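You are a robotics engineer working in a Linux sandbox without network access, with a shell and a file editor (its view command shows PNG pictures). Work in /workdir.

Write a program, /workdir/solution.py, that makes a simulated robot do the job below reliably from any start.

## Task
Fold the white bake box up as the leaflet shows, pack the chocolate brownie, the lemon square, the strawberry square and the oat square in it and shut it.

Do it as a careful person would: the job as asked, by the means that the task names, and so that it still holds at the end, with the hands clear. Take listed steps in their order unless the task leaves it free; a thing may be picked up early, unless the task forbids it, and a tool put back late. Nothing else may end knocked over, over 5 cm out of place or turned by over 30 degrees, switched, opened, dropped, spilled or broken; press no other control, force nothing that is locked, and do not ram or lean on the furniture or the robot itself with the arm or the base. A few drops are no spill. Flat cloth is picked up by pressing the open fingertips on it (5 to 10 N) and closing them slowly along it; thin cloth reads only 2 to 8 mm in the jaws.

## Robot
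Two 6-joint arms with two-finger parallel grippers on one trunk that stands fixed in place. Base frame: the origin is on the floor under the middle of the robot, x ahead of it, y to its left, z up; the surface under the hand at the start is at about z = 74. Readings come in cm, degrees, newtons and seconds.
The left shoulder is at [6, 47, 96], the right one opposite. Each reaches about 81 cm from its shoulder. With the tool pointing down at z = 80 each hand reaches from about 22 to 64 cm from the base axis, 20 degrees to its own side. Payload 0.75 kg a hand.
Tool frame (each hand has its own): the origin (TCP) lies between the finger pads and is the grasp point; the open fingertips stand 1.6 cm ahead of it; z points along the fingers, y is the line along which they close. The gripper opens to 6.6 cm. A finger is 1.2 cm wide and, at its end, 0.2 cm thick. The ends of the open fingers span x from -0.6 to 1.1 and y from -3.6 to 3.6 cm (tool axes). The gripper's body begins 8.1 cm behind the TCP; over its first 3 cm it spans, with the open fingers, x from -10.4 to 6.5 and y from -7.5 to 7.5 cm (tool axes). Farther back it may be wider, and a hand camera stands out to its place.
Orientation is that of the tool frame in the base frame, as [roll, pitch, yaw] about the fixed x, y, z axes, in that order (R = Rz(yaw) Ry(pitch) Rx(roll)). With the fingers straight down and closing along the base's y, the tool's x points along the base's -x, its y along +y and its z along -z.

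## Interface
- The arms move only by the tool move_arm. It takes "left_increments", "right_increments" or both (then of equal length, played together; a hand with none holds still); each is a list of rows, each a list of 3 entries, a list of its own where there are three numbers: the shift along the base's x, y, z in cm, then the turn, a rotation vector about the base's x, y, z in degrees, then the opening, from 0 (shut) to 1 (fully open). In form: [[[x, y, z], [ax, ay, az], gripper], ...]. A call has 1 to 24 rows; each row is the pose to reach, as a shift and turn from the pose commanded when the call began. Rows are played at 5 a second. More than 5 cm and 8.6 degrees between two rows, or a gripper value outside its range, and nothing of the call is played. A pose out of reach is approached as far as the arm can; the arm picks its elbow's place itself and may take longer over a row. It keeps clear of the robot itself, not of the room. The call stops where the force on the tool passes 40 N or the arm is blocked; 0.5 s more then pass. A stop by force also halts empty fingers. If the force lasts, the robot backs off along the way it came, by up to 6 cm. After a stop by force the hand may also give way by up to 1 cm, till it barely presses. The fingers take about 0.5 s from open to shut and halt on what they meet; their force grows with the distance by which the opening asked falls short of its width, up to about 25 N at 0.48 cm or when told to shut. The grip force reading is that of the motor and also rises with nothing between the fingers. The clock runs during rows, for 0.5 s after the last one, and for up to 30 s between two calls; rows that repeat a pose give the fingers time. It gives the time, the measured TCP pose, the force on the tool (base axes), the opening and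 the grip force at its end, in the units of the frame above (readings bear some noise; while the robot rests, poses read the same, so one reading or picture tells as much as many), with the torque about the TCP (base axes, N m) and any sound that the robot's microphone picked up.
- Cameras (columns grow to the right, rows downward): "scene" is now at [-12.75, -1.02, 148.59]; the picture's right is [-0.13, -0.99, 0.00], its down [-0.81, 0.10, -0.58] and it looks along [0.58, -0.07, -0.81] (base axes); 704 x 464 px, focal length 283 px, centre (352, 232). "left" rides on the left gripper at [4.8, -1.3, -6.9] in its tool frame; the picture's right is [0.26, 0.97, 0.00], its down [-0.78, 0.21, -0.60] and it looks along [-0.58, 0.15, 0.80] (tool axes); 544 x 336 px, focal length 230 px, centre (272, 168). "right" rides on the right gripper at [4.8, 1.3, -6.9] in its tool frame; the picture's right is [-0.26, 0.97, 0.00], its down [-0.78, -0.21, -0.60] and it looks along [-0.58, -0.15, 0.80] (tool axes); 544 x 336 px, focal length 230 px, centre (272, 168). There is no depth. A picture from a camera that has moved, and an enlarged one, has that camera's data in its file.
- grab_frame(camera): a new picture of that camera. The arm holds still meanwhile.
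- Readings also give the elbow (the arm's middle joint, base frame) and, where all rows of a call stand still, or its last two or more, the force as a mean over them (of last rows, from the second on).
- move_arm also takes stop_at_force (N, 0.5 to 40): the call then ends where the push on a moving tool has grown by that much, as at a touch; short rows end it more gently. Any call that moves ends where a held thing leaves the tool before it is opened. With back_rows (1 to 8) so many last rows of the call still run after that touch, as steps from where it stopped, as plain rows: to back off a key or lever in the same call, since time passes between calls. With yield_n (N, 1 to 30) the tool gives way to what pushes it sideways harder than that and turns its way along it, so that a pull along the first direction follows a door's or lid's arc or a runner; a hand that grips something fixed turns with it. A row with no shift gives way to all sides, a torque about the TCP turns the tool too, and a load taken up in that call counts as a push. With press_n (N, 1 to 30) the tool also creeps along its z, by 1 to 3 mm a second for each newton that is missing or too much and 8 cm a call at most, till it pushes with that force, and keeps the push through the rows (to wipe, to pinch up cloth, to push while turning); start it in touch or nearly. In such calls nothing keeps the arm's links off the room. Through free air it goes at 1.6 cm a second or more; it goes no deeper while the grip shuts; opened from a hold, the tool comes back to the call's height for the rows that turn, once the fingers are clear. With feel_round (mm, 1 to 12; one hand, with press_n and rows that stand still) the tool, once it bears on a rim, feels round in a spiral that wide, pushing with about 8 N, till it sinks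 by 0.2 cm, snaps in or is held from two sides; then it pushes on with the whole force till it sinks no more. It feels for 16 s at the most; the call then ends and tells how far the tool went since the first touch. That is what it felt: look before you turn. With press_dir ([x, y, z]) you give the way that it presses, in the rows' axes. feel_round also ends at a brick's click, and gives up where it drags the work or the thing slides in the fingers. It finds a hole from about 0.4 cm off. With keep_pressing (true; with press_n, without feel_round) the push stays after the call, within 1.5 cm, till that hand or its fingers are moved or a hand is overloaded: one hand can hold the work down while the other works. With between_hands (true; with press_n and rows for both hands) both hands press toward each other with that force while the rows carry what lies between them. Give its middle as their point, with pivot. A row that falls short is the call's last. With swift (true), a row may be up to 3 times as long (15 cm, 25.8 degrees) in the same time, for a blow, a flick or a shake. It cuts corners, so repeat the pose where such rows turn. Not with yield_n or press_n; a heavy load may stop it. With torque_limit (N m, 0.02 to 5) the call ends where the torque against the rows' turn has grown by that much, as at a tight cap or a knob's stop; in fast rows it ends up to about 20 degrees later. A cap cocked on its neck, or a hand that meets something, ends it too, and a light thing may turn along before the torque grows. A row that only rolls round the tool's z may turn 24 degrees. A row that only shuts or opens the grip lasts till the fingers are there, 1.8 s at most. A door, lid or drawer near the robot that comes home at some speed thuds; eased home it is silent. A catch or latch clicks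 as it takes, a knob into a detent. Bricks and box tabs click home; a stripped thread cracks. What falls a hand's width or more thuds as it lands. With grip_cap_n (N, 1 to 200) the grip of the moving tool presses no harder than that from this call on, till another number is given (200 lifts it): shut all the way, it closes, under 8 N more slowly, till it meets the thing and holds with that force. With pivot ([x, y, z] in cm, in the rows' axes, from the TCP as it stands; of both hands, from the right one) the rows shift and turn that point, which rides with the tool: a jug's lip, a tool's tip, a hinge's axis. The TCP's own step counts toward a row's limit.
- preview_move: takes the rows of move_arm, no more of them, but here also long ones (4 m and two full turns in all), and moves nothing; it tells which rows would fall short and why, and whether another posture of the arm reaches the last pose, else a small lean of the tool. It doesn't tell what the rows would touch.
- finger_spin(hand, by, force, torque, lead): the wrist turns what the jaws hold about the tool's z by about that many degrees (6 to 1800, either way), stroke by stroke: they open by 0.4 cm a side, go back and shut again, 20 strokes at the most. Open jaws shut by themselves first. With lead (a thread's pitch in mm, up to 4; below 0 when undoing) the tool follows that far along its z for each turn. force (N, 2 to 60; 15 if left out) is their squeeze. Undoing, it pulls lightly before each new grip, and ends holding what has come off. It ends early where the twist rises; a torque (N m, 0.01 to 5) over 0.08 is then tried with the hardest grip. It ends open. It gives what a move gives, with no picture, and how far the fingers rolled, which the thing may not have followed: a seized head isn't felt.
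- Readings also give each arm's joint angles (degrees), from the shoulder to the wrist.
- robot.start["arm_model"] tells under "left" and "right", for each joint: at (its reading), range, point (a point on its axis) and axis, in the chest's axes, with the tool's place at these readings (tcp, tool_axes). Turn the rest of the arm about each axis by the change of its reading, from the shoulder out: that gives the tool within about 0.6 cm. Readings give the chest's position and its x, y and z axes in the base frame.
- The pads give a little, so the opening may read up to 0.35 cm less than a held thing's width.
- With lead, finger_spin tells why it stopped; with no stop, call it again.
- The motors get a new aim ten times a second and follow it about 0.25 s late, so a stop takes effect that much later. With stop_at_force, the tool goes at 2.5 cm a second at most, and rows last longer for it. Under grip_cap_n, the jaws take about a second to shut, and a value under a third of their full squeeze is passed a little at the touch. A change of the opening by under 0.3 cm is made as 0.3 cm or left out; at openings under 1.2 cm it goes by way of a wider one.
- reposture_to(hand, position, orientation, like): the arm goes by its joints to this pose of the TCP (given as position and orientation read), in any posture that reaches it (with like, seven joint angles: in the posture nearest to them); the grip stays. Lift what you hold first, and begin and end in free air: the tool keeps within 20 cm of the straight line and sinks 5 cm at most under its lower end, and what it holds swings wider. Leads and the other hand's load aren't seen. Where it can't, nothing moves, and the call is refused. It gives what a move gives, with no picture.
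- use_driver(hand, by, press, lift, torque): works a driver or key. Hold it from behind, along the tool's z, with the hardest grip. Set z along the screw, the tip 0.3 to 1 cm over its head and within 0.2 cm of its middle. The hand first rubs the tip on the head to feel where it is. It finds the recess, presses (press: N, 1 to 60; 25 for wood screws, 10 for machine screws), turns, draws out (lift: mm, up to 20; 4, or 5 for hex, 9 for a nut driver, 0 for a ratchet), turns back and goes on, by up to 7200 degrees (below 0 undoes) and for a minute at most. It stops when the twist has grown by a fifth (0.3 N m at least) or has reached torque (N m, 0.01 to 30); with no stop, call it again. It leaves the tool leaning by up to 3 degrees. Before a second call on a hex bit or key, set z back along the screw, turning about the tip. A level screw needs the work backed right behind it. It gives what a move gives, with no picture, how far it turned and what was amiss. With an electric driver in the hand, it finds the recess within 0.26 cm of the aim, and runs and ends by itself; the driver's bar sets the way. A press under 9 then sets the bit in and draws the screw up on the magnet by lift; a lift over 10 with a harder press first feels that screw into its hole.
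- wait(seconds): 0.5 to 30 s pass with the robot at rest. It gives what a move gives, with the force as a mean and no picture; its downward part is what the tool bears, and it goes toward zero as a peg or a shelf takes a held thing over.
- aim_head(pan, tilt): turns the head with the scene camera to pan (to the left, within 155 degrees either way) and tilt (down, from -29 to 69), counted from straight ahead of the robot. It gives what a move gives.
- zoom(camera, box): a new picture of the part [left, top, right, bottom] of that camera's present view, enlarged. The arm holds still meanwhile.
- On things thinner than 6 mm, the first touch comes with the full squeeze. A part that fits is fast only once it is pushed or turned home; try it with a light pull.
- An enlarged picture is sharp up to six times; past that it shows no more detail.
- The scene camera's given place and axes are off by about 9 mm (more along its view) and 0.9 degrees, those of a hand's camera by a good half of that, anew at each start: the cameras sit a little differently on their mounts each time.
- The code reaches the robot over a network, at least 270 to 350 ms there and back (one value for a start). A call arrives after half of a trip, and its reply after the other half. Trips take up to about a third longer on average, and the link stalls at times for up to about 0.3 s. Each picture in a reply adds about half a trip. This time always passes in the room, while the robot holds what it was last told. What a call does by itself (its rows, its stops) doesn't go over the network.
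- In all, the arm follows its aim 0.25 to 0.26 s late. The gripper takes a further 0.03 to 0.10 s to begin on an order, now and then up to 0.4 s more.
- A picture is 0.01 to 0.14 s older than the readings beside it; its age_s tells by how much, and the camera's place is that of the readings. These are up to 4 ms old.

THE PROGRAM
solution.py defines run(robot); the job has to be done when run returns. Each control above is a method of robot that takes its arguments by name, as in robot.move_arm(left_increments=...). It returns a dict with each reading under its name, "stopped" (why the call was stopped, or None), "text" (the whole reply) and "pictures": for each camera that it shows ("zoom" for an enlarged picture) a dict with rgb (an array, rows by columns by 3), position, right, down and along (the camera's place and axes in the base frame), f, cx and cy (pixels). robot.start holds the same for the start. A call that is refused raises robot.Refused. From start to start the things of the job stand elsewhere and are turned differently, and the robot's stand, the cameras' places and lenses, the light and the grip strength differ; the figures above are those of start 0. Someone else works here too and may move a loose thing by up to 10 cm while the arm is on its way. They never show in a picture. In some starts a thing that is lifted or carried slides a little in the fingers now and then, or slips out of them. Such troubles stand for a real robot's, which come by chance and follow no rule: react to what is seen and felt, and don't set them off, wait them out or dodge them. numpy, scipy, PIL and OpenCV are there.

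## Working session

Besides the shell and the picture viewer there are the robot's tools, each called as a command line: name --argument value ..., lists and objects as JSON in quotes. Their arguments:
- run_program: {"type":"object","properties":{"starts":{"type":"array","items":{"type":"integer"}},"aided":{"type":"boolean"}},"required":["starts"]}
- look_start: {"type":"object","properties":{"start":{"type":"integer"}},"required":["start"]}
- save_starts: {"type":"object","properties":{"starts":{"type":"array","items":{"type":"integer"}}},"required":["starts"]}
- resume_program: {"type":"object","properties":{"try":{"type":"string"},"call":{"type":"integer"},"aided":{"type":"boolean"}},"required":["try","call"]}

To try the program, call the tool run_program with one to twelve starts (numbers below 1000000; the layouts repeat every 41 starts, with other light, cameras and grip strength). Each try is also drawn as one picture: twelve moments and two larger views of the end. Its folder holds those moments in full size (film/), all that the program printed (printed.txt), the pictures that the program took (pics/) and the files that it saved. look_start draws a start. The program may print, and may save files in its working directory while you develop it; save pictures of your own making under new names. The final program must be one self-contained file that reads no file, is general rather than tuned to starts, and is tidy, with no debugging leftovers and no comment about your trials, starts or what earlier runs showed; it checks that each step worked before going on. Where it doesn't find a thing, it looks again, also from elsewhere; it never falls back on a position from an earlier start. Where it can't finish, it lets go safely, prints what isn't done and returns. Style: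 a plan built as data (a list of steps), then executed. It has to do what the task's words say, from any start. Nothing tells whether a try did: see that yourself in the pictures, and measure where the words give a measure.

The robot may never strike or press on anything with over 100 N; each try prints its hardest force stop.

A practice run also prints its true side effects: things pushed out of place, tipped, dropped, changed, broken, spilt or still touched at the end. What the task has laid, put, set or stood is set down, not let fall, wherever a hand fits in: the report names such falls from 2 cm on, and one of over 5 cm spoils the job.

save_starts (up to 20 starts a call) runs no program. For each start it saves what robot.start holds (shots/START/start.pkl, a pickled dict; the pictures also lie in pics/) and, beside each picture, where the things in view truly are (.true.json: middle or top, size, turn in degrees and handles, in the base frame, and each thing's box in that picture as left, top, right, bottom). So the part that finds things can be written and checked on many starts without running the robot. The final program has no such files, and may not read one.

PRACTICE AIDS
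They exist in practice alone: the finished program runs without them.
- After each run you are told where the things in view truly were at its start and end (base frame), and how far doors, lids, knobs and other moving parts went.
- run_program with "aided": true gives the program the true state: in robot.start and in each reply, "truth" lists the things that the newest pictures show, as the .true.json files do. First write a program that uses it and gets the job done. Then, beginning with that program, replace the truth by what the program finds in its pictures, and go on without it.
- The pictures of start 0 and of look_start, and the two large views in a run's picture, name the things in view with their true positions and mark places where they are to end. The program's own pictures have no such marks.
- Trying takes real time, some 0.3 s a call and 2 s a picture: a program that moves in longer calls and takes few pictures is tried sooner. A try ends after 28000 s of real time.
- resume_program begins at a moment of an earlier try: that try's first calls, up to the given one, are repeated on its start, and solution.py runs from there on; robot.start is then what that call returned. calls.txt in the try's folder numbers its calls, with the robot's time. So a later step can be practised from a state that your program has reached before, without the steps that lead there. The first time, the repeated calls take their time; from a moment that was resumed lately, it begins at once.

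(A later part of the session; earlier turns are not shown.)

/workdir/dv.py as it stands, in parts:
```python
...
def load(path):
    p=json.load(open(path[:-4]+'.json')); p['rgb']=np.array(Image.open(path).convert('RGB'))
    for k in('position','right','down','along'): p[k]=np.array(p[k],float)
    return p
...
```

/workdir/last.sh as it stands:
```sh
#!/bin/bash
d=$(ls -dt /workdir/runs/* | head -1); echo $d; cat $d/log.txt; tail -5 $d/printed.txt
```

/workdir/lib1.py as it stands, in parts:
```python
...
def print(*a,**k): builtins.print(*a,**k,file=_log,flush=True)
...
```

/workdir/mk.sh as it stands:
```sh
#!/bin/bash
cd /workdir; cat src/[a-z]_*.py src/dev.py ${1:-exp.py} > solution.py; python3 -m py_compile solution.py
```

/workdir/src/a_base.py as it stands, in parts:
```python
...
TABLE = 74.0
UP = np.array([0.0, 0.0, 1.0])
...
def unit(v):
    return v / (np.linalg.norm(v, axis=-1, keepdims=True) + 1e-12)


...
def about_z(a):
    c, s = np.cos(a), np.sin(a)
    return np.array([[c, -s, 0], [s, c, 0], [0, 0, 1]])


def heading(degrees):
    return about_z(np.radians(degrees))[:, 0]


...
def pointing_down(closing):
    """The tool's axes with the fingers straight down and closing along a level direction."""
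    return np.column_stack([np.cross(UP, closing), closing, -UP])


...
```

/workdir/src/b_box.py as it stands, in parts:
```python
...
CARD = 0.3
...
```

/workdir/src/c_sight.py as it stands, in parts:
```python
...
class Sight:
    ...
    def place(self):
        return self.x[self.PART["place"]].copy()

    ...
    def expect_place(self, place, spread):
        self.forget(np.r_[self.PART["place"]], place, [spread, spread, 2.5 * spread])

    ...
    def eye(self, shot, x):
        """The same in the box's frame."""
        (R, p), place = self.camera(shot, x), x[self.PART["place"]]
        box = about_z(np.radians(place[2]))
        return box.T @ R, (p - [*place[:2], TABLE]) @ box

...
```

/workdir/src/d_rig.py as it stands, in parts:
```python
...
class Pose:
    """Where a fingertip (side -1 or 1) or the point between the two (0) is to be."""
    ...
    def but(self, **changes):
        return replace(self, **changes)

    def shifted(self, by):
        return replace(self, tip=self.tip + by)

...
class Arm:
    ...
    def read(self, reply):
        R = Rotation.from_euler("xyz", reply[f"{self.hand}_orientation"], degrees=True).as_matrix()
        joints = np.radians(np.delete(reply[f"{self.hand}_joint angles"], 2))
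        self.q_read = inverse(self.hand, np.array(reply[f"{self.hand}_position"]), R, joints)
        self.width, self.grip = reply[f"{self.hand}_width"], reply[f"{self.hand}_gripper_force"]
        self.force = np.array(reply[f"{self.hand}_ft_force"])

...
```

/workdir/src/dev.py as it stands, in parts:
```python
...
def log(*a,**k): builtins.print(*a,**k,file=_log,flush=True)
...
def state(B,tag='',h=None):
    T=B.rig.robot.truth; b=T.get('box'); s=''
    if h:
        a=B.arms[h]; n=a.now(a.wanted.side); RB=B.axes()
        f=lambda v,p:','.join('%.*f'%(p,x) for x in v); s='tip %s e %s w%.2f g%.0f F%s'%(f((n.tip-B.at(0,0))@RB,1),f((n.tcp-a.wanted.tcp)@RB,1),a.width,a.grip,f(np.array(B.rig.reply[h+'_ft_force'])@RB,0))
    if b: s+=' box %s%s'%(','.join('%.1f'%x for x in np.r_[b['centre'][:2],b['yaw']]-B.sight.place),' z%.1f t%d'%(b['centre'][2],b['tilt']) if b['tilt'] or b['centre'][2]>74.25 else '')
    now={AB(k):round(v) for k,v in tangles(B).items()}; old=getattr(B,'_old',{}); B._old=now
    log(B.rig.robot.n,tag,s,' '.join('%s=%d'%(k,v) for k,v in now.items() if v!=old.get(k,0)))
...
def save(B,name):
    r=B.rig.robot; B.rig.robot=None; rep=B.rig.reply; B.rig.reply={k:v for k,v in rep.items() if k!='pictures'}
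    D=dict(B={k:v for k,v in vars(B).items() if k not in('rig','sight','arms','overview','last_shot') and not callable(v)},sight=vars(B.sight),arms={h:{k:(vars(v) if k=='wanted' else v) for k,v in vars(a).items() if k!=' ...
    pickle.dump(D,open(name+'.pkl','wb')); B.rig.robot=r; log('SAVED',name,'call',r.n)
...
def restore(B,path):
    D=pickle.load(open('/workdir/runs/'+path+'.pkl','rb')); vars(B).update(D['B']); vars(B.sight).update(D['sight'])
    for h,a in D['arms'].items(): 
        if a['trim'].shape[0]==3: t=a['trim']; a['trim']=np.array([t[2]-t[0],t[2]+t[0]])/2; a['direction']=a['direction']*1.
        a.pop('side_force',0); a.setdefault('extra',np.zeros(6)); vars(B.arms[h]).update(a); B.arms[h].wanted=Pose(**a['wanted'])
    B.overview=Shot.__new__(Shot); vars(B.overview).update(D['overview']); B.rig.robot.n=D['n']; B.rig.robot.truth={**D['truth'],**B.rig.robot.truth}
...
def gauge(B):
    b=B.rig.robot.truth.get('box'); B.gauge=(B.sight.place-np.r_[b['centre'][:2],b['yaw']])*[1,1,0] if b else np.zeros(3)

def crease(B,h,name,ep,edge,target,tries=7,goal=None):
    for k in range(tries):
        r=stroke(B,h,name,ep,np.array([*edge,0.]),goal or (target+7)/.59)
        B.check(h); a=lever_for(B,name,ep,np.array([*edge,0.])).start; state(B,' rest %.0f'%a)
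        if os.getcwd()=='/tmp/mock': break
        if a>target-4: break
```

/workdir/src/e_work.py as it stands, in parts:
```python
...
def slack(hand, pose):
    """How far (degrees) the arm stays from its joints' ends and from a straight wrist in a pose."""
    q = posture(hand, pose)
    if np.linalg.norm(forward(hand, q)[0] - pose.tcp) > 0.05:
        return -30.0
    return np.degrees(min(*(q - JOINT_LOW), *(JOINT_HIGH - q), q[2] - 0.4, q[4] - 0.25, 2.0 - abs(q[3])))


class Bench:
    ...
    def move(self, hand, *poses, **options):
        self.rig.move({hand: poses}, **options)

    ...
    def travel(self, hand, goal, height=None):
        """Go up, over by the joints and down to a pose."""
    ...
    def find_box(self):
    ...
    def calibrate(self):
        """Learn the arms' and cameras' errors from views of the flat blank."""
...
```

View /tmp/m.png

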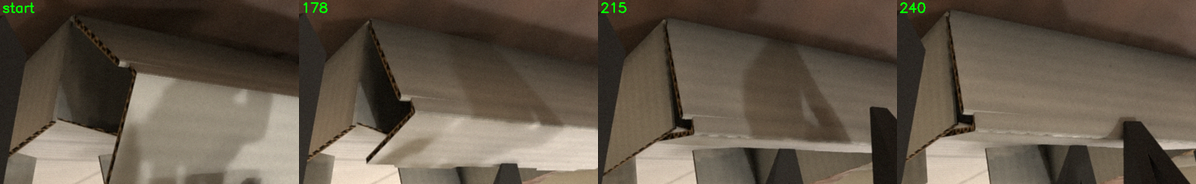

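```bash
cd /workdir
cp exp.py old/exp_roll1.py
python3 - <<'E'
import json,glob
for s in range(20):
    f=glob.glob(f'/workdir/shots/{s}/pics/*scene*.true.json')[0]; T=json.load(open(f)); T=T if isinstance(T,list) else T.get('things',T)
    d={t['name']:t for t in T}; b=d.get('white bake box'); sl=d.get('slate board')
    print(s,b and (b['centre'][:2],b['yaw']),sl and (sl['centre'][:2],sl['yaw']),[ (k[:7],t.get('centre',t.get('top'))[:2]) for k,t in d.items() if 'bake' not in k and 'slate' not in k and 'square' not in k and 'brownie' not in k])
E
```

```text
0 ([35.9, 17.7], -17.0) ([43.8, -15.3], 68.0) []
1 ([36.7, 26.0], -16.0) ([36.6, -13.3], -19.0) []
2 ([32.4, 10.6], -3.0) None []
3 ([47.7, 26.5], -16.0) ([42.1, -10.5], -16.0) []
4 ([34.0, 7.1], -34.0) ([55.6, -27.3], -175.0) []
5 ([32.4, 6.6], -9.0) ([42.5, -37.5], -77.0) []
6 ([33.6, -3.8], 24.0) ([41.1, -30.0], -83.0) []
7 ([29.8, 16.1], 8.0) ([42.8, -27.7], -147.0) []
8 ([40.4, 20.9], -14.0) ([55.0, -20.2], 34.0) []
9 ([37.4, 17.1], -17.0) ([52.9, -14.0], 58.0) []
10 ([38.2, 12.4], 11.0) ([51.1, -18.5], 94.0) []
11 ([32.5, 5.2], -22.0) ([45.9, -24.6], -118.0) []
12 ([39.9, 23.0], -12.0) ([54.3, -19.2], -74.0) []
13 ([42.5, 7.3], -9.0) ([41.5, -19.4], -99.0) []
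14 ([45.2, 21.5], -3.0) ([39.2, -10.0], 50.0) []
15 ([41.9, 8.1], -8.0) ([44.6, -19.1], 93.0) []
16 ([27.0, 19.4], 11.0) ([43.5, -7.5], 114.0) []
17 ([31.4, 14.8], 4.0) ([43.0, -27.4], 176.0) []
18 ([48.1, 26.4], -2.0) ([41.0, -17.4], 178.0) []
19 ([45.4, 14.6], 2.0) ([48.9, -23.6], -157.0) []
```

```bash
cd /workdir; cat >> src/e_work.py <<'E'

    # ---- sliding the box

    def slide(self, hand, goal, spot, lean=np.eye(3)):
        """Press both fingertips on a spot of the box and take it to a place (x, y, yaw).

        The box only turns with the fingers while it slides, so a short way is made longer by a detour.
        """
        start = self.sight.place
        spare = max(0.0, abs(goal[2] - start[2]) / 1.6 - np.linalg.norm((goal - start)[:2])) / 2
        places = [start, (start + goal) / 2 + [0, spare, 0], goal]

        def pose_at(place, R):
            box = about_z(np.radians(place[2]))
            return Pose(np.array([*place[:2], TABLE]) + box @ [*spot, CARD], box @ R)

        R = max((pointing_down(heading(a)) for a in range(0, 360, 30)),
                key=lambda option: min(min(slack(hand, pose_at(p, option)) for p in places), 20) + option[0, 0])
        poses = [pose_at(place, R) for place in places]
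        self.travel(hand, poses[0].shifted(UP * 3))
        self.move(hand, poses[0].shifted(UP * 0.3), poses[0].but(push=-16 * UP), step=1.2)
        path = []
        for a, b in zip(poses, poses[1:]):
            push = -16 * UP + 7 * unit(b.tip - a.tip)
            path += [a.but(push=push), b.but(push=push)]
        self.move(hand, *path, poses[-1].but(push=-14 * UP), step=1.5, spin=3, hold=2)
        state(self, 'slid', hand)
        self.move(hand, poses[-1].shifted(UP * 0.5), poses[-1].shifted(UP * 8))
        self.sight.expect_place(goal, 1.0)
E
cat > exp.py <<'E'
def main(B):
    h='left'; B.find_box(); B.calibrate(); gauge(B); log('gauge',B.gauge); save(B,'cal')
    p=B.sight.place; goal=np.array([np.clip(p[0]-4,38.5,42),np.clip(p[1],25,27),0.])
    spot=(0,0) if p[1]>12 else (0,6)
    B.slide(h,goal,spot); B.check(h); log('at',B.sight.place); save(B,'station')
    crease(B,h,'right side','right side',(13,0),60,3,160)
    crease(B,h,'left side','left side',(-13,0),60,3,160)
    save(B,'sides')
E
./mk.sh; python3 mock.py 6 2>&1 | tail -3; cat /tmp/mock/log.txt | cut -c1-150 | head -5
```

```text
mock ok; limit rows 12 [(70, 'left', array([ 51.,  70.,  32.,   2.,  80., -16.]))] [70, 71, 81]
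gauge [-0.21  0.36 -0.  ]
SAVED cal call 60
65 slid tip 18.7,29.4,0.3 e 0.0,0.0,-0.0 w6.60 g0 F0,0,0 box 0.2,-0.4,0.0 
at [33.39 -3.44 24.  ]
SAVED station call 67
```

run_program --starts '[4,6,14]' --aided true

```text
start 4: the program ran to its end; ended at 299 s after 117 calls; force stops 2, the hardest at 40 N; side effects: none; picture: runs/050_start4/film.png
truly, at the start (base frame, cm): white bake box middle [34.0, 7.1, 74.1], turned -34.0 degrees; chocolate brownie middle [54.0, -15.1, 76.2], turned -172.0 degrees; white bake box inside top [34.1, 7.2, 74.3], turned -34.0 degrees; lemon square middle [55.6, -23.2, 76.2], turned -179.0 degrees; strawberry square middle [55.6, -31.4, 76.2], turned -173.0 degrees; oat square middle [57.1, -39.5, 76.2], turned -177.0 degrees; slate board middle [55.6, -27.3, 74.6], turned -175.0 degrees; white bake box front wall middle [27.7, -2.1, 74.1], turned to -0.0 degrees (shut 90.0, open 0.0); white bake box wall top middle [26.1, -4.4, 74.1], turned to -0.0 degrees (shut 90.0, open 0.0); white bake box left side middle [25.3, 13.1, 74.1], turned to 0.0 degrees (shut 90.0, open 0.0); white bake box right front ear middle [36.4, -8.2, 74.1], turned to -0.0 degrees (shut 90.0, open 0.0); white bake box inner wall middle [24.6, -6.7, 74.1], turned to 0.0 degrees (shut 90.0, open 0.0); white bake box right side middle [42.8, 1.1, 74.1], turned to 0.0 degrees (shut 90.0, open 0.0); white bake box back wall middle [40.3, 16.2, 74.1], turned to -0.0 degrees (shut 90.0, open 0.0); white bake box left back ear middle [31.6, 22.2, 74.1], turned to 0.0 degrees (shut 90.0, open 0.0); white bake box right back ear middle [49.0, 10.2, 74.1], turned to 0.0 degrees (shut 90.0, open 0.0)
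truly, at the end (base frame, cm): white bake box middle [40.2, 24.4, 74.2], turned -21.0 degrees; chocolate brownie middle [54.0, -15.1, 76.2], turned -172.0 degrees; white bake box inside top [40.3, 24.5, 74.3], turned -21.0 degrees; lemon square middle [55.6, -23.2, 76.2], turned -179.0 degrees; strawberry square middle [55.6, -31.4, 76.2], turned -173.0 degrees; oat square middle [57.1, -39.5, 76.2], turned -177.0 degrees; white bake box left side middle [31.1, 27.8, 76.0], turned to 50.0 degrees (shut 90.0, open 0.0); white bake box left front ear middle [27.1, 17.3, 76.0], turned to 0.0 degrees (shut 90.0, open 0.0); white bake box left back ear middle [35.1, 38.2, 76.0], turned to 0.1 degrees (shut 90.0, open 0.0); white bake box front wall middle [36.3, 14.0, 74.2], turned to 0.1 degrees (shut 90.0, open 0.0); white bake box back wall middle [44.2, 34.8, 74.1], turned to -0.0 degrees (shut 90.0, open 0.0); white bake box wall top middle [35.3, 11.4, 74.2], turned to -0.0 degrees (shut 90.0, open 0.0); white bake box inner wall middle [34.3, 8.8, 74.2], turned to -0.0 degrees (shut 90.0, open 0.0); white bake box right side middle [50.0, 20.6, 75.0], turned to 18.9 degrees (shut 90.0, open 0.0); white bake box left lid wing middle [39.2, 48.4, 74.2], turned to 0.0 degrees (shut 90.0, open 0.0); white bake box right front ear middle [46.0, 10.1, 74.9], turned to 0.0 degrees (shut 90.0, open 0.0)
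truly, parts that move: white bake box front wall turns from 90 (shut) to 0 (open) degrees: -0 at the start, -0 to 0.2 on the way, 0.1 at the end; white bake box wall top turns from 90 (shut) to 0 (open) degrees: -0 at the start, -0 to -0 on the way, -0 at the end; white bake box left side turns from 90 (shut) to 0 (open) degrees: 0 at the start, 0 to 93.4 on the way, 50 at the end; white bake box right front ear turns from 90 (shut) to 0 (open) degrees: -0 at the start, -0 to -0 on the way, 0 at the end; white bake box inner wall turns from 90 (shut) to 0 (open) degrees: 0 at the start, 0 to 0 on the way, -0 at the end; white bake box right side turns from 90 (shut) to 0 (open) degrees: 0 at the start, 0 to 45.3 on the way, 18.9 at the end; white bake box back wall turns from 90 (shut) to 0 (open) degrees: -0 at the start, -0 to 0.1 on the way, -0 at the end; white bake box left back ear turns from 90 (shut) to 0 (open) degrees: 0 at the start, 0 to 0.1 on the way, 0.1 at the end

start 6: the program ran to its end; ended at 295 s after 118 calls; force stops 0; side effects: none; picture: runs/050_start6/film.png
truly, at the start (base frame, cm): white bake box middle [33.6, -3.8, 74.1], turned 24.0 degrees; chocolate brownie middle [29.0, -31.8, 76.2], turned -80.0 degrees; white bake box inside top [33.6, -3.6, 74.3], turned 24.0 degrees; lemon square middle [37.0, -30.1, 76.2], turned -87.0 degrees; strawberry square middle [45.3, -29.9, 76.2], turned -81.0 degrees; oat square middle [53.3, -28.2, 76.2], turned -85.0 degrees; white bake box left side middle [23.9, -8.1, 74.1], turned to -0.0 degrees (shut 90.0, open 0.0); white bake box back wall middle [29.1, 6.4, 74.1], turned to -0.0 degrees (shut 90.0, open 0.0); white bake box right side middle [43.3, 0.6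, 74.1], turned to 0.0 degrees (shut 90.0, open 0.0); white bake box front wall middle [38.2, -13.9, 74.1], turned to -0.0 degrees (shut 90.0, open 0.0); white bake box left front ear middle [28.5, -18.4, 74.1], turned to -0.0 degrees (shut 90.0, open 0.0); white bake box right back ear middle [38.8, 10.7, 74.1], turned to 0.0 degrees (shut 90.0, open 0.0); white bake box wall top middle [39.3, -16.5, 74.1], turned to -0.0 degrees (shut 90.0, open 0.0); slate board middle [41.1, -30.0, 74.6], turned -83.0 degrees; white bake box lid middle [24.8, 16.1, 74.1], turned to -0.0 degrees (shut 90.0, open 0.0); white bake box inner wall middle [40.4, -19.0, 74.1], turned to 0.0 degrees (shut 90.0, open 0.0)
truly, at the end (base frame, cm): white bake box middle [38.5, 24.5, 74.2], turned 15.0 degrees; chocolate brownie middle [29.0, -31.8, 76.2], turned -80.0 degrees; white bake box inside top [38.4, 24.6, 74.3], turned 15.0 degrees; lemon square middle [37.0, -30.1, 76.2], turned -87.0 degrees; strawberry square middle [45.3, -29.9, 76.2], turned -81.0 degrees; oat square middle [53.3, -28.2, 76.2], turned -85.0 degrees; white bake box left side middle [29.0, 21.9, 76.0], turned to 48.3 degrees (shut 90.0, open 0.0); white bake box left front ear middle [32.0, 11.1, 76.0], turned to 0.1 degrees (shut 90.0, open 0.0); white bake box left back ear middle [26.1, 32.6, 76.0], turned to 0.1 degrees (shut 90.0, open 0.0); white bake box front wall middle [41.4, 13.7, 74.2], turned to 0.0 degrees (shut 90.0, open 0.0); white bake box back wall middle [35.6, 35.2, 74.2], turned to 0.0 degrees (shut 90.0, open 0.0); white bake box wall top middle [42.1, 11.0, 74.2], turned to -0.0 degrees (shut 90.0, open 0.0); white bake box right side middle [47.2, 26.8, 76.5], turned to 69.4 degrees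 (shut 90.0, open 0.0); white bake box inner wall middle [42.8, 8.4, 74.2], turned to -0.0 degrees (shut 90.0, open 0.0); white bake box right front ear middle [50.1, 16.0, 76.4], turned to 0.0 degrees (shut 90.0, open 0.0); white bake box right back ear middle [44.3, 37.5, 76.4], turned to 0.0 degrees (shut 90.0, open 0.0)
truly, parts that move: white bake box left side turns from 90 (shut) to 0 (open) degrees: -0 at the start, -0 to 94.6 on the way, 48.3 at the end; white bake box back wall turns from 90 (shut) to 0 (open) degrees: -0 at the start, -0 to -0 on the way, 0 at the end; white bake box right side turns from 90 (shut) to 0 (open) degrees: 0 at the start, 0 to 132.5 on the way, 69.4 at the end; white bake box front wall turns from 90 (shut) to 0 (open) degrees: -0 at the start, -0 to 0.1 on the way, 0 at the end; white bake box left front ear turns from 90 (shut) to 0 (open) degrees: -0 at the start, -0 to 0.1 on the way, 0.1 at the end; white bake box right back ear turns from 90 (shut) to 0 (open) degrees: 0 at the start, 0 to 0 on the way, 0 at the end; white bake box wall top turns from 90 (shut) to 0 (open) degrees: -0 at the start, -0 to -0 on the way, -0 at the end; white bake box lid turns from 90 (shut) to 0 (open) degrees: -0 at the start, -0 to -0 on the way, 0 at the end

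start 14: the program ran to its end; ended at 297 s after 117 calls; force stops 0; side effects: none; picture: runs/050_start14/film.png
truly, at the start (base frame, cm): white bake box middle [45.2, 21.5, 74.1], turned -3.0 degrees; chocolate brownie middle [48.9, -17.6, 76.2], turned 53.0 degrees; white bake box inside top [45.2, 21.7, 74.3], turned -3.0 degrees; lemon square middle [42.1, -12.9, 76.2], turned 46.0 degrees; strawberry square middle [36.3, -7.1, 76.2], turned 52.0 degrees; oat square middle [29.5, -2.4, 76.2], turned 48.0 degrees; slate board middle [39.2, -10.0, 74.6], turned 50.0 degrees; white bake box left front ear middle [34.0, 10.9, 74.1], turned to -0.0 degrees (shut 90.0, open 0.0); white bake box left side middle [34.6, 22.1, 74.1], turned to 0.0 degrees (shut 90.0, open 0.0); white bake box inner wall middle [44.3, 4.9, 74.1], turned to 0.0 degrees (shut 90.0, open 0.0); white bake box front wall middle [44.6, 10.4, 74.1], turned to -0.0 degrees (shut 90.0, open 0.0); white bake box wall top middle [44.4, 7.6, 74.1], turned to -0.0 degrees (shut 90.0, open 0.0); white bake box left back ear middle [35.2, 33.1, 74.1], turned to 0.0 degrees (shut 90.0, open 0.0); white bake box right front ear middle [55.2, 9.7, 74.1], turned to -0.0 degrees (shut 90.0, open 0.0); white bake box back wall middle [45.8, 32.6, 74.1], turned to -0.0 degrees (shut 90.0, open 0.0); white bake box right side middle [55.8, 21.0, 74.1], turned to 0.0 degrees (shut 90.0, open 0.0)
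truly, at the end (base frame, cm): white bake box middle [39.1, 25.3, 74.2], turned -4.0 degrees; chocolate brownie middle [48.9, -17.6, 76.2], turned 53.0 degrees; white bake box inside top [39.1, 25.5, 74.3], turned -4.0 degrees; lemon square middle [42.1, -12.9, 76.2], turned 46.0 degrees; strawberry square middle [36.3, -7.1, 76.2], turned 52.0 degrees; oat square middle [29.5, -2.4, 76.2], turned 48.0 degrees; white bake box left side middle [29.0, 26.0, 75.7], turned to 39.6 degrees (shut 90.0, open 0.0); white bake box left back ear middle [29.9, 37.1, 75.7], turned to 0.1 degrees (shut 90.0, open 0.0); white bake box left front ear middle [28.2, 14.8, 75.7], turned to 0.0 degrees (shut 90.0, open 0.0); white bake box front wall middle [38.2, 14.2, 74.2], turned to 0.3 degrees (shut 90.0, open 0.0); white bake box back wall middle [39.9, 36.4, 74.1], turned to -0.0 degrees (shut 90.0, open 0.0); white bake box wall top middle [38.0, 11.4, 74.2], turned to -0.0 degrees (shut 90.0, open 0.0); white bake box inner wall middle [37.8, 8.7, 74.2], turned to -0.0 degrees (shut 90.0, open 0.0); white bake box right side middle [49.1, 24.6, 75.7], turned to 38.9 degrees (shut 90.0, open 0.0); white bake box left lid wing middle [31.1, 48.0, 74.2], turned to 0.0 degrees (shut 90.0, open 0.0); white bake box right back ear middle [49.9, 35.6, 75.7], turned to 0.0 degrees (shut 90.0, open 0.0)
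truly, parts that move: white bake box left front ear turns from 90 (shut) to 0 (open) degrees: -0 at the start, -0 to -0 on the way, 0 at the end; white bake box left side turns from 90 (shut) to 0 (open) degrees: 0 at the start, 0 to 76.7 on the way, 39.6 at the end; white bake box inner wall turns from 90 (shut) to 0 (open) degrees: 0 at the start, 0 to 0 on the way, -0 at the end; white bake box front wall turns from 90 (shut) to 0 (open) degrees: -0 at the start, -0 to 0.3 on the way, 0.3 at the end; white bake box wall top turns from 90 (shut) to 0 (open) degrees: -0 at the start, -0 to -0 on the way, -0 at the end; white bake box left back ear turns from 90 (shut) to 0 (open) degrees: 0 at the start, 0 to 0.1 on the way, 0.1 at the end; white bake box right front ear turns from 90 (shut) to 0 (open) degrees: -0 at the start, -0 to -0 on the way, 0 at the end; white bake box back wall turns from 90 (shut) to 0 (open) degrees: -0 at the start, -0 to 0.1 on the way, -0 at the end
```

```bash
cd /workdir; for d in $(ls -d runs/* | tail -3); do echo $d; cut -c1-130 $d/log.txt | grep -v rolled| head -30; done
```

```text
runs/050_start14
gauge [ 0.53 -0.52 -0.  ]
SAVED cal call 57
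62 slid tip -4.1,3.5,0.4 e 0.1,-0.3,0.1 w6.53 g0 F6,-5,11 box -3.8,3.6,0.9 
at [42.37 24.27 -3.65]
SAVED station call 64
68 rs pinch 0 d1.1 r42 tip 7.4,0.0,0.5 e 0.2,-0.0,0.2 w5.82 g13 F-1,1,25 box -0.5,0.4,1.2 
71  to 53 w5.60 tip 7.3,0.0,0.5 e -0.1,0.1,-0.2 w4.70 g0 F3,1,25 box -0.4,0.4,1.2 
73  rest 16  box -0.7,0.4,1.1 
77 rs pinch 16 d1.3 r42 tip 7.0,0.0,0.4 e 0.1,-0.0,0.1 w5.82 g13 F-2,0,30 box -0.6,0.4,1.0 
80  to 70 w5.30 tip 7.2,0.0,0.6 e 0.1,0.0,-0.1 w4.67 g6 F9,-2,23 box -1.1,0.5,1.0 rs=62
82  rest 32  box -0.6,0.5,0.3 rs=32
86 rs pinch 32 d1.9 r40 tip 6.5,-0.0,0.4 e 0.0,-0.0,0.1 w5.66 g6 F1,-1,22 box -0.4,0.4,1.3 rs=36
89  to 142 w1.38 tip 6.6,0.2,0.9 e 1.2,0.2,1.2 w3.58 g22 F8,3,38 box -2.2,0.7,0.3 rs=71
91  rest 39  box -0.6,0.5,0.7 rs=39
95 ls pinch -0 d1.2 r42 tip -7.2,0.1,0.3 e -0.1,0.0,0.0 w5.89 g13 F-1,-1,24 box -0.7,0.4,0.5 
98  to 52 w5.66 tip -7.1,-0.0,0.4 e 0.2,-0.1,-0.4 w4.48 g0 F-7,3,29 box -0.7,0.4,0.5 
100  rest 0  box -0.5,0.4,0.7 
104 ls pinch 0 d1.3 r42 tip -7.1,0.1,0.3 e -0.2,0.0,0.1 w5.98 g12 F-0,-2,22 box -0.7,0.4,-0.4 
106  to 52 w5.73 tip -7.0,0.1,0.5 e -0.1,-0.1,-0.1 w5.44 g8 F-13,4,37 box -0.6,0.4,-0.4 ls=53
108  rest 23  box -0.5,0.4,-0.0 ls=23
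112 ls pinch 23 d1.5 r42 tip -7.0,0.1,0.4 e -0.1,0.0,0.1 w5.60 g9 F-1,-1,19 box -0.7,0.4,-0.0 ls=24
115  to 80 w5.02 tip -7.1,0.1,0.5 e -0.2,-0.0,-0.1 w4.54 g12 F-12,5,28 box -0.7,0.4,-0.0 ls=76
117  rest 39  box -0.4,0.4,0.5 ls=40
SAVED sides call 117
runs/050_start4
gauge [-0.49 -0.15 -0.  ]
SAVED cal call 60
65 slid tip -9.4,22.3,0.3 e 0.2,-0.3,-0.1 w6.56 g0 F6,-2,11 box 4.5,17.8,10.7 
at [ 37.5   24.65 -24.18]
SAVED station call 67
71 rs pinch 0 d1.2 r22 tip 7.2,-0.0,0.2 e 0.2,-0.0,-0.0 w6.00 g10 F0,-0,26 box 0.5,0.1,0.3 
73  to 28 w5.97 tip 7.1,-0.0,0.3 e 0.1,-0.0,-0.1 w5.80 g9 F12,-1,19 box 0.5,0.1,0.3 rs=30
75  rest 11  box 0.4,0.1,0.4 rs=11
79 rs pinch 11 d1.4 r22 tip 6.9,0.0,0.3 e 0.0,-0.0,-0.1 w6.08 g12 F0,-1,21 box 0.5,0.1,0.4 
81  to 39 w5.96 tip 6.8,0.0,0.3 e -0.0,-0.0,-0.1 w5.80 g8 F9,-3,19 box 0.5,0.1,0.4 rs=41
83  rest 16  box 0.4,0.2,0.5 rs=16
87 rs pinch 16 d1.5 r22 tip 6.8,0.1,0.2 e 0.0,-0.0,-0.1 w5.96 g13 F1,-1,23 box 0.5,0.2,0.4 rs=17
89  to 45 w5.87 tip 6.8,0.1,0.3 e -0.0,-0.0,-0.2 w5.60 g7 F8,-2,18 box 0.5,0.2,0.4 rs=45
91  rest 19  box 0.4,0.1,0.5 rs=19
95 ls pinch 0 d1.0 r42 tip -7.4,0.0,0.2 e -0.2,0.0,-0.0 w5.84 g13 F1,0,25 box 0.3,0.2,-0.9 
  !! 97 stops so far: 1, the hardest at 40 N stopped in row 9 (left hand): the force on the tool passed its limit at 40 N (the rea
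97  to 52 w5.58 tip -9.5,0.0,2.0 e 0.0,0.0,0.0 w5.00 g0 F2,-0,4 box 0.7,-0.0,0.1 ls=21
  !! 98 stops so far: 1, the hardest at 40 N
99  rest 21  box 0.5,0.1,-0.1 
  !! 100 stops so far: 1, the hardest at 40 N
  !! 102 stops so far: 1, the hardest at 40 N
  !! 103 stops so far: 1, the hardest at 40 N
103 ls pinch 21 d1.2 r42 tip -7.5,0.2,0.2 e -0.4,0.0,-0.1 w5.36 g10 F1,-4,15 box 0.2,0.2,-0.1 
  !! 104 stops so far: 1, the hardest at 40 N
  !! 105 stops so far: 1, the hardest at 40 N
  !! 106 stops so far: 2, the hardest at 40 N stopped in row 1 (left hand): the force on the tool passed its limit at 40 N (the re
106  to 77 w4.99 tip -8.8,0.2,1.9 e 0.0,0.0,0.0 w4.20 g7 F3,-2,4 box 1.4,-0.2,-0.1 ls=61
  !! 107 stops so far: 2, the hardest at 40 N
108  rest 30  box 0.5,0.1,0.1 ls=30
  !! 109 stops so far: 2, the hardest at 40 N
runs/050_start6
gauge [-0.36  0.21 -0.  ]
SAVED cal call 61
66 slid tip 18.6,29.2,0.2 e -0.2,-0.3,-0.1 w6.60 g0 F-2,-5,11 box 6.3,27.3,-7.8 
at [39.16 24.3  15.52]
SAVED station call 68
72 rs pinch 0 d1.2 r42 tip 7.0,0.1,0.2 e 0.1,-0.0,-0.1 w6.00 g12 F-0,-1,22 box 0.3,-0.2,0.6 
74  to 52 w5.71 tip 7.1,0.0,0.3 e 0.1,-0.1,-0.3 w5.35 g8 F4,0,24 box 0.3,-0.2,0.6 rs=53
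76  rest 23  box 0.3,-0.3,0.7 rs=23
80 rs pinch 23 d1.6 r42 tip 6.6,-0.1,0.2 e -0.0,-0.0,-0.1 w5.90 g12 F1,1,24 box 0.4,-0.3,0.7 rs=24
82  to 80 w5.11 tip 6.6,-0.2,0.4 e -0.0,-0.1,-0.2 w4.65 g7 F6,-3,18 box 0.4,-0.3,0.7 rs=79
84  rest 36  box 0.3,-0.3,-0.1 rs=36
88 rs pinch 36 d2.1 r42 tip 6.2,-0.0,0.2 e -0.1,0.0,-0.1 w5.60 g5 F0,-1,20 box 0.4,-0.3,-0.1 rs=40
91  to 145 w1.39 tip 6.2,-0.0,0.4 e 0.1,0.0,-0.1 w1.30 g1 F6,-0,19 box 0.3,-0.3,0.9 rs=132
93  rest 69  box 0.3,-0.2,0.1 rs=70
97 ls pinch 0 d1.0 r42 tip -7.9,0.1,0.3 e -0.5,0.0,0.0 w5.40 g7 F-3,0,27 box 0.1,-0.3,-0.2 
100  to 52 w5.55 tip -7.8,0.1,0.4 e -0.5,-0.0,-0.2 w5.05 g8 F-11,6,30 box 0.2,-0.4,-0.2 
102  rest 23  box 0.3,-0.2,-0.1 ls=23
106 ls pinch 23 d1.6 r42 tip -6.7,0.2,0.3 e -0.1,0.0,0.0 w5.92 g12 F1,-6,22 box 0.2,-0.2,-0.1 
108  to 80 w5.13 tip -6.8,0.2,0.4 e -0.2,0.0,-0.2 w4.75 g7 F-8,5,29 box 0.2,-0.2,-0.1 ls=78 rs=69
110  rest 28  box 0.4,-0.2,-0.0 ls=28
114 ls pinch 28 d1.8 r42 tip -6.6,0.1,0.3 e -0.1,0.1,0.0 w5.75 g8 F0,-1,25 box 0.3,-0.2,-0.0 ls=29
116  to 88 w4.77 tip -6.6,0.1,0.4 e 0.1,0.0,-0.4 w3.80 g0 F-7,4,24 box 0.3,-0.2,-0.0 ls=95
118  rest 48  box 0.4,-0.2,-0.1 ls=48
SAVED sides call 118
```

```bash
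cd /workdir
cat dv.py | head -30; python3 - <<'E'
import pickle,numpy as np,cv2
ims=[]
for s in range(20):
    S=pickle.load(open(f'/workdir/shots/{s}/start.pkl','rb')); p=S['pictures']['scene']
    R=np.array([p['right'],p['down'],p['along']]); x,y=np.meshgrid(np.arange(90,10,-1/2.2),np.arange(70,-60,-1/2.2),indexing='ij')
    P=(np.dstack([x,y,np.full(x.shape,74.)])-p['position'])@R.T; uv=np.float32(P[...,:2]/P[...,2:]*p['f']+[p['cx'],p['cy']])
    im=cv2.remap(p['rgb'],uv[...,0],uv[...,1],cv2.INTER_LINEAR)[...,::-1].copy()
    for X in (30,50,70): cv2.line(im,(0,int((90-X)*2.2)),(6,int((90-X)*2.2)),(0,255,0),2)
    for Y in (50,25,0,-25): cv2.line(im,(int((70-Y)*2.2),0),(int((70-Y)*2.2),6),(0,255,0),2)
    cv2.putText(im,str(s),(8,24),0,.7,(0,255,255),2); ims.append(im)
cv2.imwrite('/tmp/m.png',np.vstack([np.hstack(ims[i:i+5]) for i in range(0,20,5)]))
E
```

```text
import json, numpy as np, cv2
from PIL import Image
def load(path):
    p=json.load(open(path[:-4]+'.json')); p['rgb']=np.array(Image.open(path).convert('RGB'))
    for k in('position','right','down','along'): p[k]=np.array(p[k],float)
    return p
def proj(p,X):
    d=np.asarray(X,float)-p['position']; z=d@p['along']
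    return np.stack([p['cx']+p['f']*(d@p['right'])/z,p['cy']+p['f']*(d@p['down'])/z],-1)
def rect(p,c,yaw,z,xr,yr,s):
    a=np.radians(yaw); ex=np.array([np.cos(a),np.sin(a),0]); ey=np.array([-np.sin(a),np.cos(a),0])
    # image: columns = -y , rows = -x
    ys=np.arange(yr[1],yr[0],-1/s); xs=np.arange(xr[1],xr[0],-1/s)
    X=np.array([c[0],c[1],z])+xs[:,None,None]*ex+ys[None,:,None]*ey
    uv=proj(p,X).astype(np.float32)
    return cv2.remap(p['rgb'],uv[...,0]-.5,uv[...,1]-.5,cv2.INTER_CUBIC)
```

View /tmp/m.png

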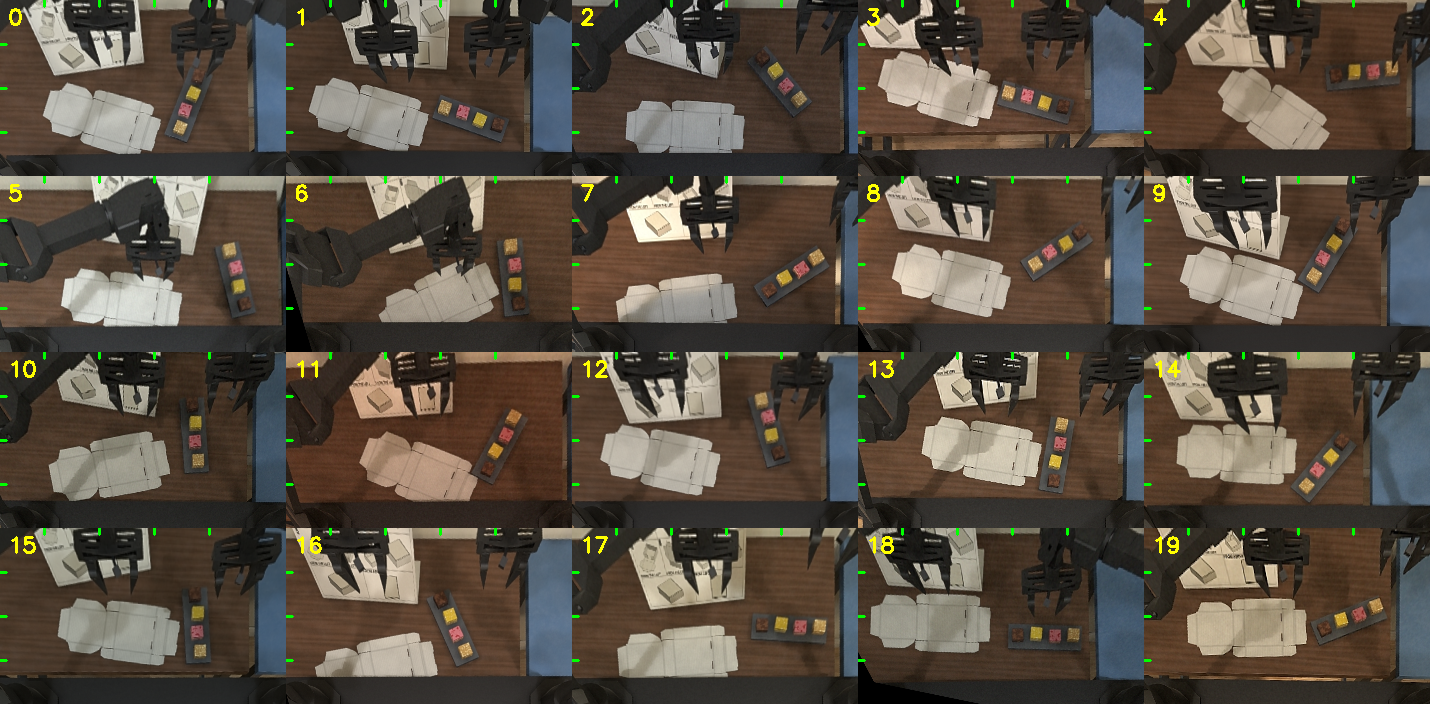

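```bash
cd /workdir; python3 - <<'E'
s=open('src/e_work.py').read()
a=s.index("    def slide(")
s=s[:a]+'''    def slide(self, hand, goal, spot, force=18):
        """Press both fingertips on a spot of the box and take it to a place (x, y, yaw).

        The box only turns with the fingers while it slides, so a short way is made longer by a detour.
        """
        start = self.sight.place
        spare = max(0.0, abs(goal[2] - start[2]) / 1.5 - np.linalg.norm((goal - start)[:2])) / 2
        places = [start, (start + goal) / 2 + [0, spare, 0], goal]

        def pose_at(place):
            box = about_z(np.radians(place[2]))
            return Pose(np.array([*place[:2], TABLE]) + box @ [*spot, CARD], pointing_down(-box[:, 0]))

        poses = [pose_at(place) for place in places]
        self.travel(hand, poses[0].shifted(UP * 3))
        self.move(hand, poses[0].shifted(UP * 0.3), poses[0].but(push=-force * UP), step=1.2)
        path = []
        for a, b in zip(poses, poses[1:]):
            push = force * (0.45 * unit(b.tip - a.tip) - UP)
            path += [a.but(push=push), b.but(push=push)]
        self.move(hand, *path, poses[-1].but(push=-force * UP), step=1.5, spin=3, hold=2)
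        state(self, 'slid', hand)
        self.move(hand, poses[-1].shifted(UP * 0.5), poses[-1].shifted(UP * 8))
        self.sight.expect_place(goal, 1.0)
'''
open('src/e_work.py','w').write(s)
E
cat > exp.py <<'E'
def main(B):
    h='left'; restore(B,'050_start4/cal'); gauge(B)
    for goal,spot,f in (((38.5,25,0),(0,11.1),18),((36,12,-15),(0,0),18),((38.5,25,0),(0,11.1),24),((38.5,25,-12),(0,11.1),14),((38.5,25,0),(0,11.1),18)):
        a=B.sight.place; B.slide(h,np.array(goal,float),spot,f); B.check(h); log(a,'->',goal,'at',B.sight.place)
    save(B,'station')
E
./mk.sh; python3 mock.py 4 2>&1 | tail -1
```

```text
mock ok; limit rows 0 [] []
```

resume_program --try "050_start4" --call 60 --aided true

```text
start 4: the program ran to its end; ended at 229 s after 25 calls; force stops 0; side effects: none; picture: runs/051_start4/film.png
truly, at the start (base frame, cm): white bake box middle [34.0, 7.1, 74.1], turned -34.0 degrees; chocolate brownie middle [54.0, -15.1, 76.2], turned -172.0 degrees; white bake box inside top [34.1, 7.2, 74.3], turned -34.0 degrees; lemon square middle [55.6, -23.2, 76.2], turned -179.0 degrees; strawberry square middle [55.6, -31.4, 76.2], turned -173.0 degrees; oat square middle [57.1, -39.5, 76.2], turned -177.0 degrees; slate board middle [55.6, -27.3, 74.6], turned -175.0 degrees; white bake box front wall middle [27.7, -2.1, 74.1], turned to -0.0 degrees (shut 90.0, open 0.0); white bake box wall top middle [26.1, -4.4, 74.1], turned to -0.0 degrees (shut 90.0, open 0.0); white bake box left side middle [25.3, 13.1, 74.1], turned to 0.0 degrees (shut 90.0, open 0.0); white bake box right front ear middle [36.4, -8.2, 74.1], turned to -0.0 degrees (shut 90.0, open 0.0); white bake box inner wall middle [24.6, -6.7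, 74.1], turned to 0.0 degrees (shut 90.0, open 0.0); white bake box right side middle [42.8, 1.1, 74.1], turned to 0.0 degrees (shut 90.0, open 0.0); white bake box back wall middle [40.3, 16.2, 74.1], turned to -0.0 degrees (shut 90.0, open 0.0); white bake box left back ear middle [31.6, 22.2, 74.1], turned to 0.0 degrees (shut 90.0, open 0.0); white bake box right back ear middle [49.0, 10.2, 74.1], turned to 0.0 degrees (shut 90.0, open 0.0)
truly, at the end (base frame, cm): white bake box middle [39.0, 25.2, 74.2], turned 0.0 degrees; chocolate brownie middle [54.0, -15.1, 76.2], turned -172.0 degrees; white bake box inside top [39.0, 25.4, 74.3], turned 0.0 degrees; lemon square middle [55.6, -23.2, 76.2], turned -179.0 degrees; strawberry square middle [55.6, -31.4, 76.2], turned -173.0 degrees; oat square middle [57.1, -39.5, 76.2], turned -177.0 degrees; white bake box back wall middle [39.1, 36.3, 74.2], turned to -0.0 degrees (shut 90.0, open 0.0); white bake box left back ear middle [28.5, 36.4, 74.2], turned to 0.1 degrees (shut 90.0, open 0.0); white bake box lid middle [39.2, 46.9, 74.1], turned to 0.0 degrees (shut 90.0, open 0.0); white bake box right back ear middle [49.7, 36.2, 74.2], turned to 0.1 degrees (shut 90.0, open 0.0); white bake box left lid wing middle [29.6, 47.3, 74.2], turned to 0.1 degrees (shut 90.0, open 0.0); white bake box right lid wing middle [48.8, 47.2, 74.2], turned to 0.1 degrees (shut 90.0, open 0.0); white bake box left side middle [28.4, 25.3, 74.2], turned to 0.0 degrees (shut 90.0, open 0.0); white bake box right side middle [49.7, 25.1, 74.2], turned to 0.0 degrees (shut 90.0, open 0.0); white bake box lid flap middle [39.3, 57.1, 74.2], turned to 0.0 degrees (shut 90.0, open 0.0); white bake box front wall middle [39.0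, 14.1, 74.2], turned to -0.0 degrees (shut 90.0, open 0.0)
truly, parts that move: white bake box front wall turns from 90 (shut) to 0 (open) degrees: -0 at the start, -0 to -0 on the way, -0 at the end; white bake box wall top turns from 90 (shut) to 0 (open) degrees: -0 at the start, -0 to -0 on the way, 0 at the end; white bake box left side turns from 90 (shut) to 0 (open) degrees: 0 at the start, 0 to 0 on the way, 0 at the end; white bake box right front ear turns from 90 (shut) to 0 (open) degrees: -0 at the start, -0 to -0 on the way, 0 at the end; white bake box inner wall turns from 90 (shut) to 0 (open) degrees: 0 at the start, 0 to 0 on the way, 0 at the end; white bake box right side turns from 90 (shut) to 0 (open) degrees: 0 at the start, 0 to 0 on the way, 0 at the end; white bake box back wall turns from 90 (shut) to 0 (open) degrees: -0 at the start, -0 to -0 on the way, -0 at the end; white bake box left back ear turns from 90 (shut) to 0 (open) degrees: 0 at the start, 0 to 0.1 on the way, 0.1 at the end
```

```bash
cd /workdir; ./last.sh | cut -c1-170 | head -60
```

```text
/workdir/runs/051_start4
63 slid tip -12.4,26.7,0.2 e 0.1,-0.1,-0.0 w6.60 g0 F4,-0,13 box 4.9,16.5,25.7 
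[ 33.51   6.95 -34.72] -> (38.5, 25, 0) at [37.97 23.27 -9.37]
68 slid tip -0.3,-11.4,0.3 e -0.2,-0.0,-0.0 w6.60 g0 F-4,3,10 box -1.0,-9.0,1.4 
[37.97 23.27 -9.37] -> (36, 12, -15) at [36.53 14.19 -8.02]
73 slid tip -1.0,22.0,0.2 e 0.1,0.0,-0.1 w6.56 g0 F2,2,16 box 2.9,10.0,9.0 
[36.53 14.19 -8.02] -> (38.5, 25, 0) at [38.95 24.09  1.  ]
78 slid tip 1.9,11.8,0.3 e -0.2,0.1,-0.0 w6.60 g0 F-3,1,5 box 1.3,0.8,-3.0 
[38.95 24.09  1.  ] -> (38.5, 25, -12) at [39.78 24.72 -1.85]
83 slid tip -1.6,11.4,0.2 e 0.1,0.0,-0.0 w6.56 g0 F3,0,12 box -0.8,0.5,1.8 
[39.78 24.72 -1.85] -> (38.5, 25, 0) at [38.58 25.07 -0.62]
SAVED station call 85
```

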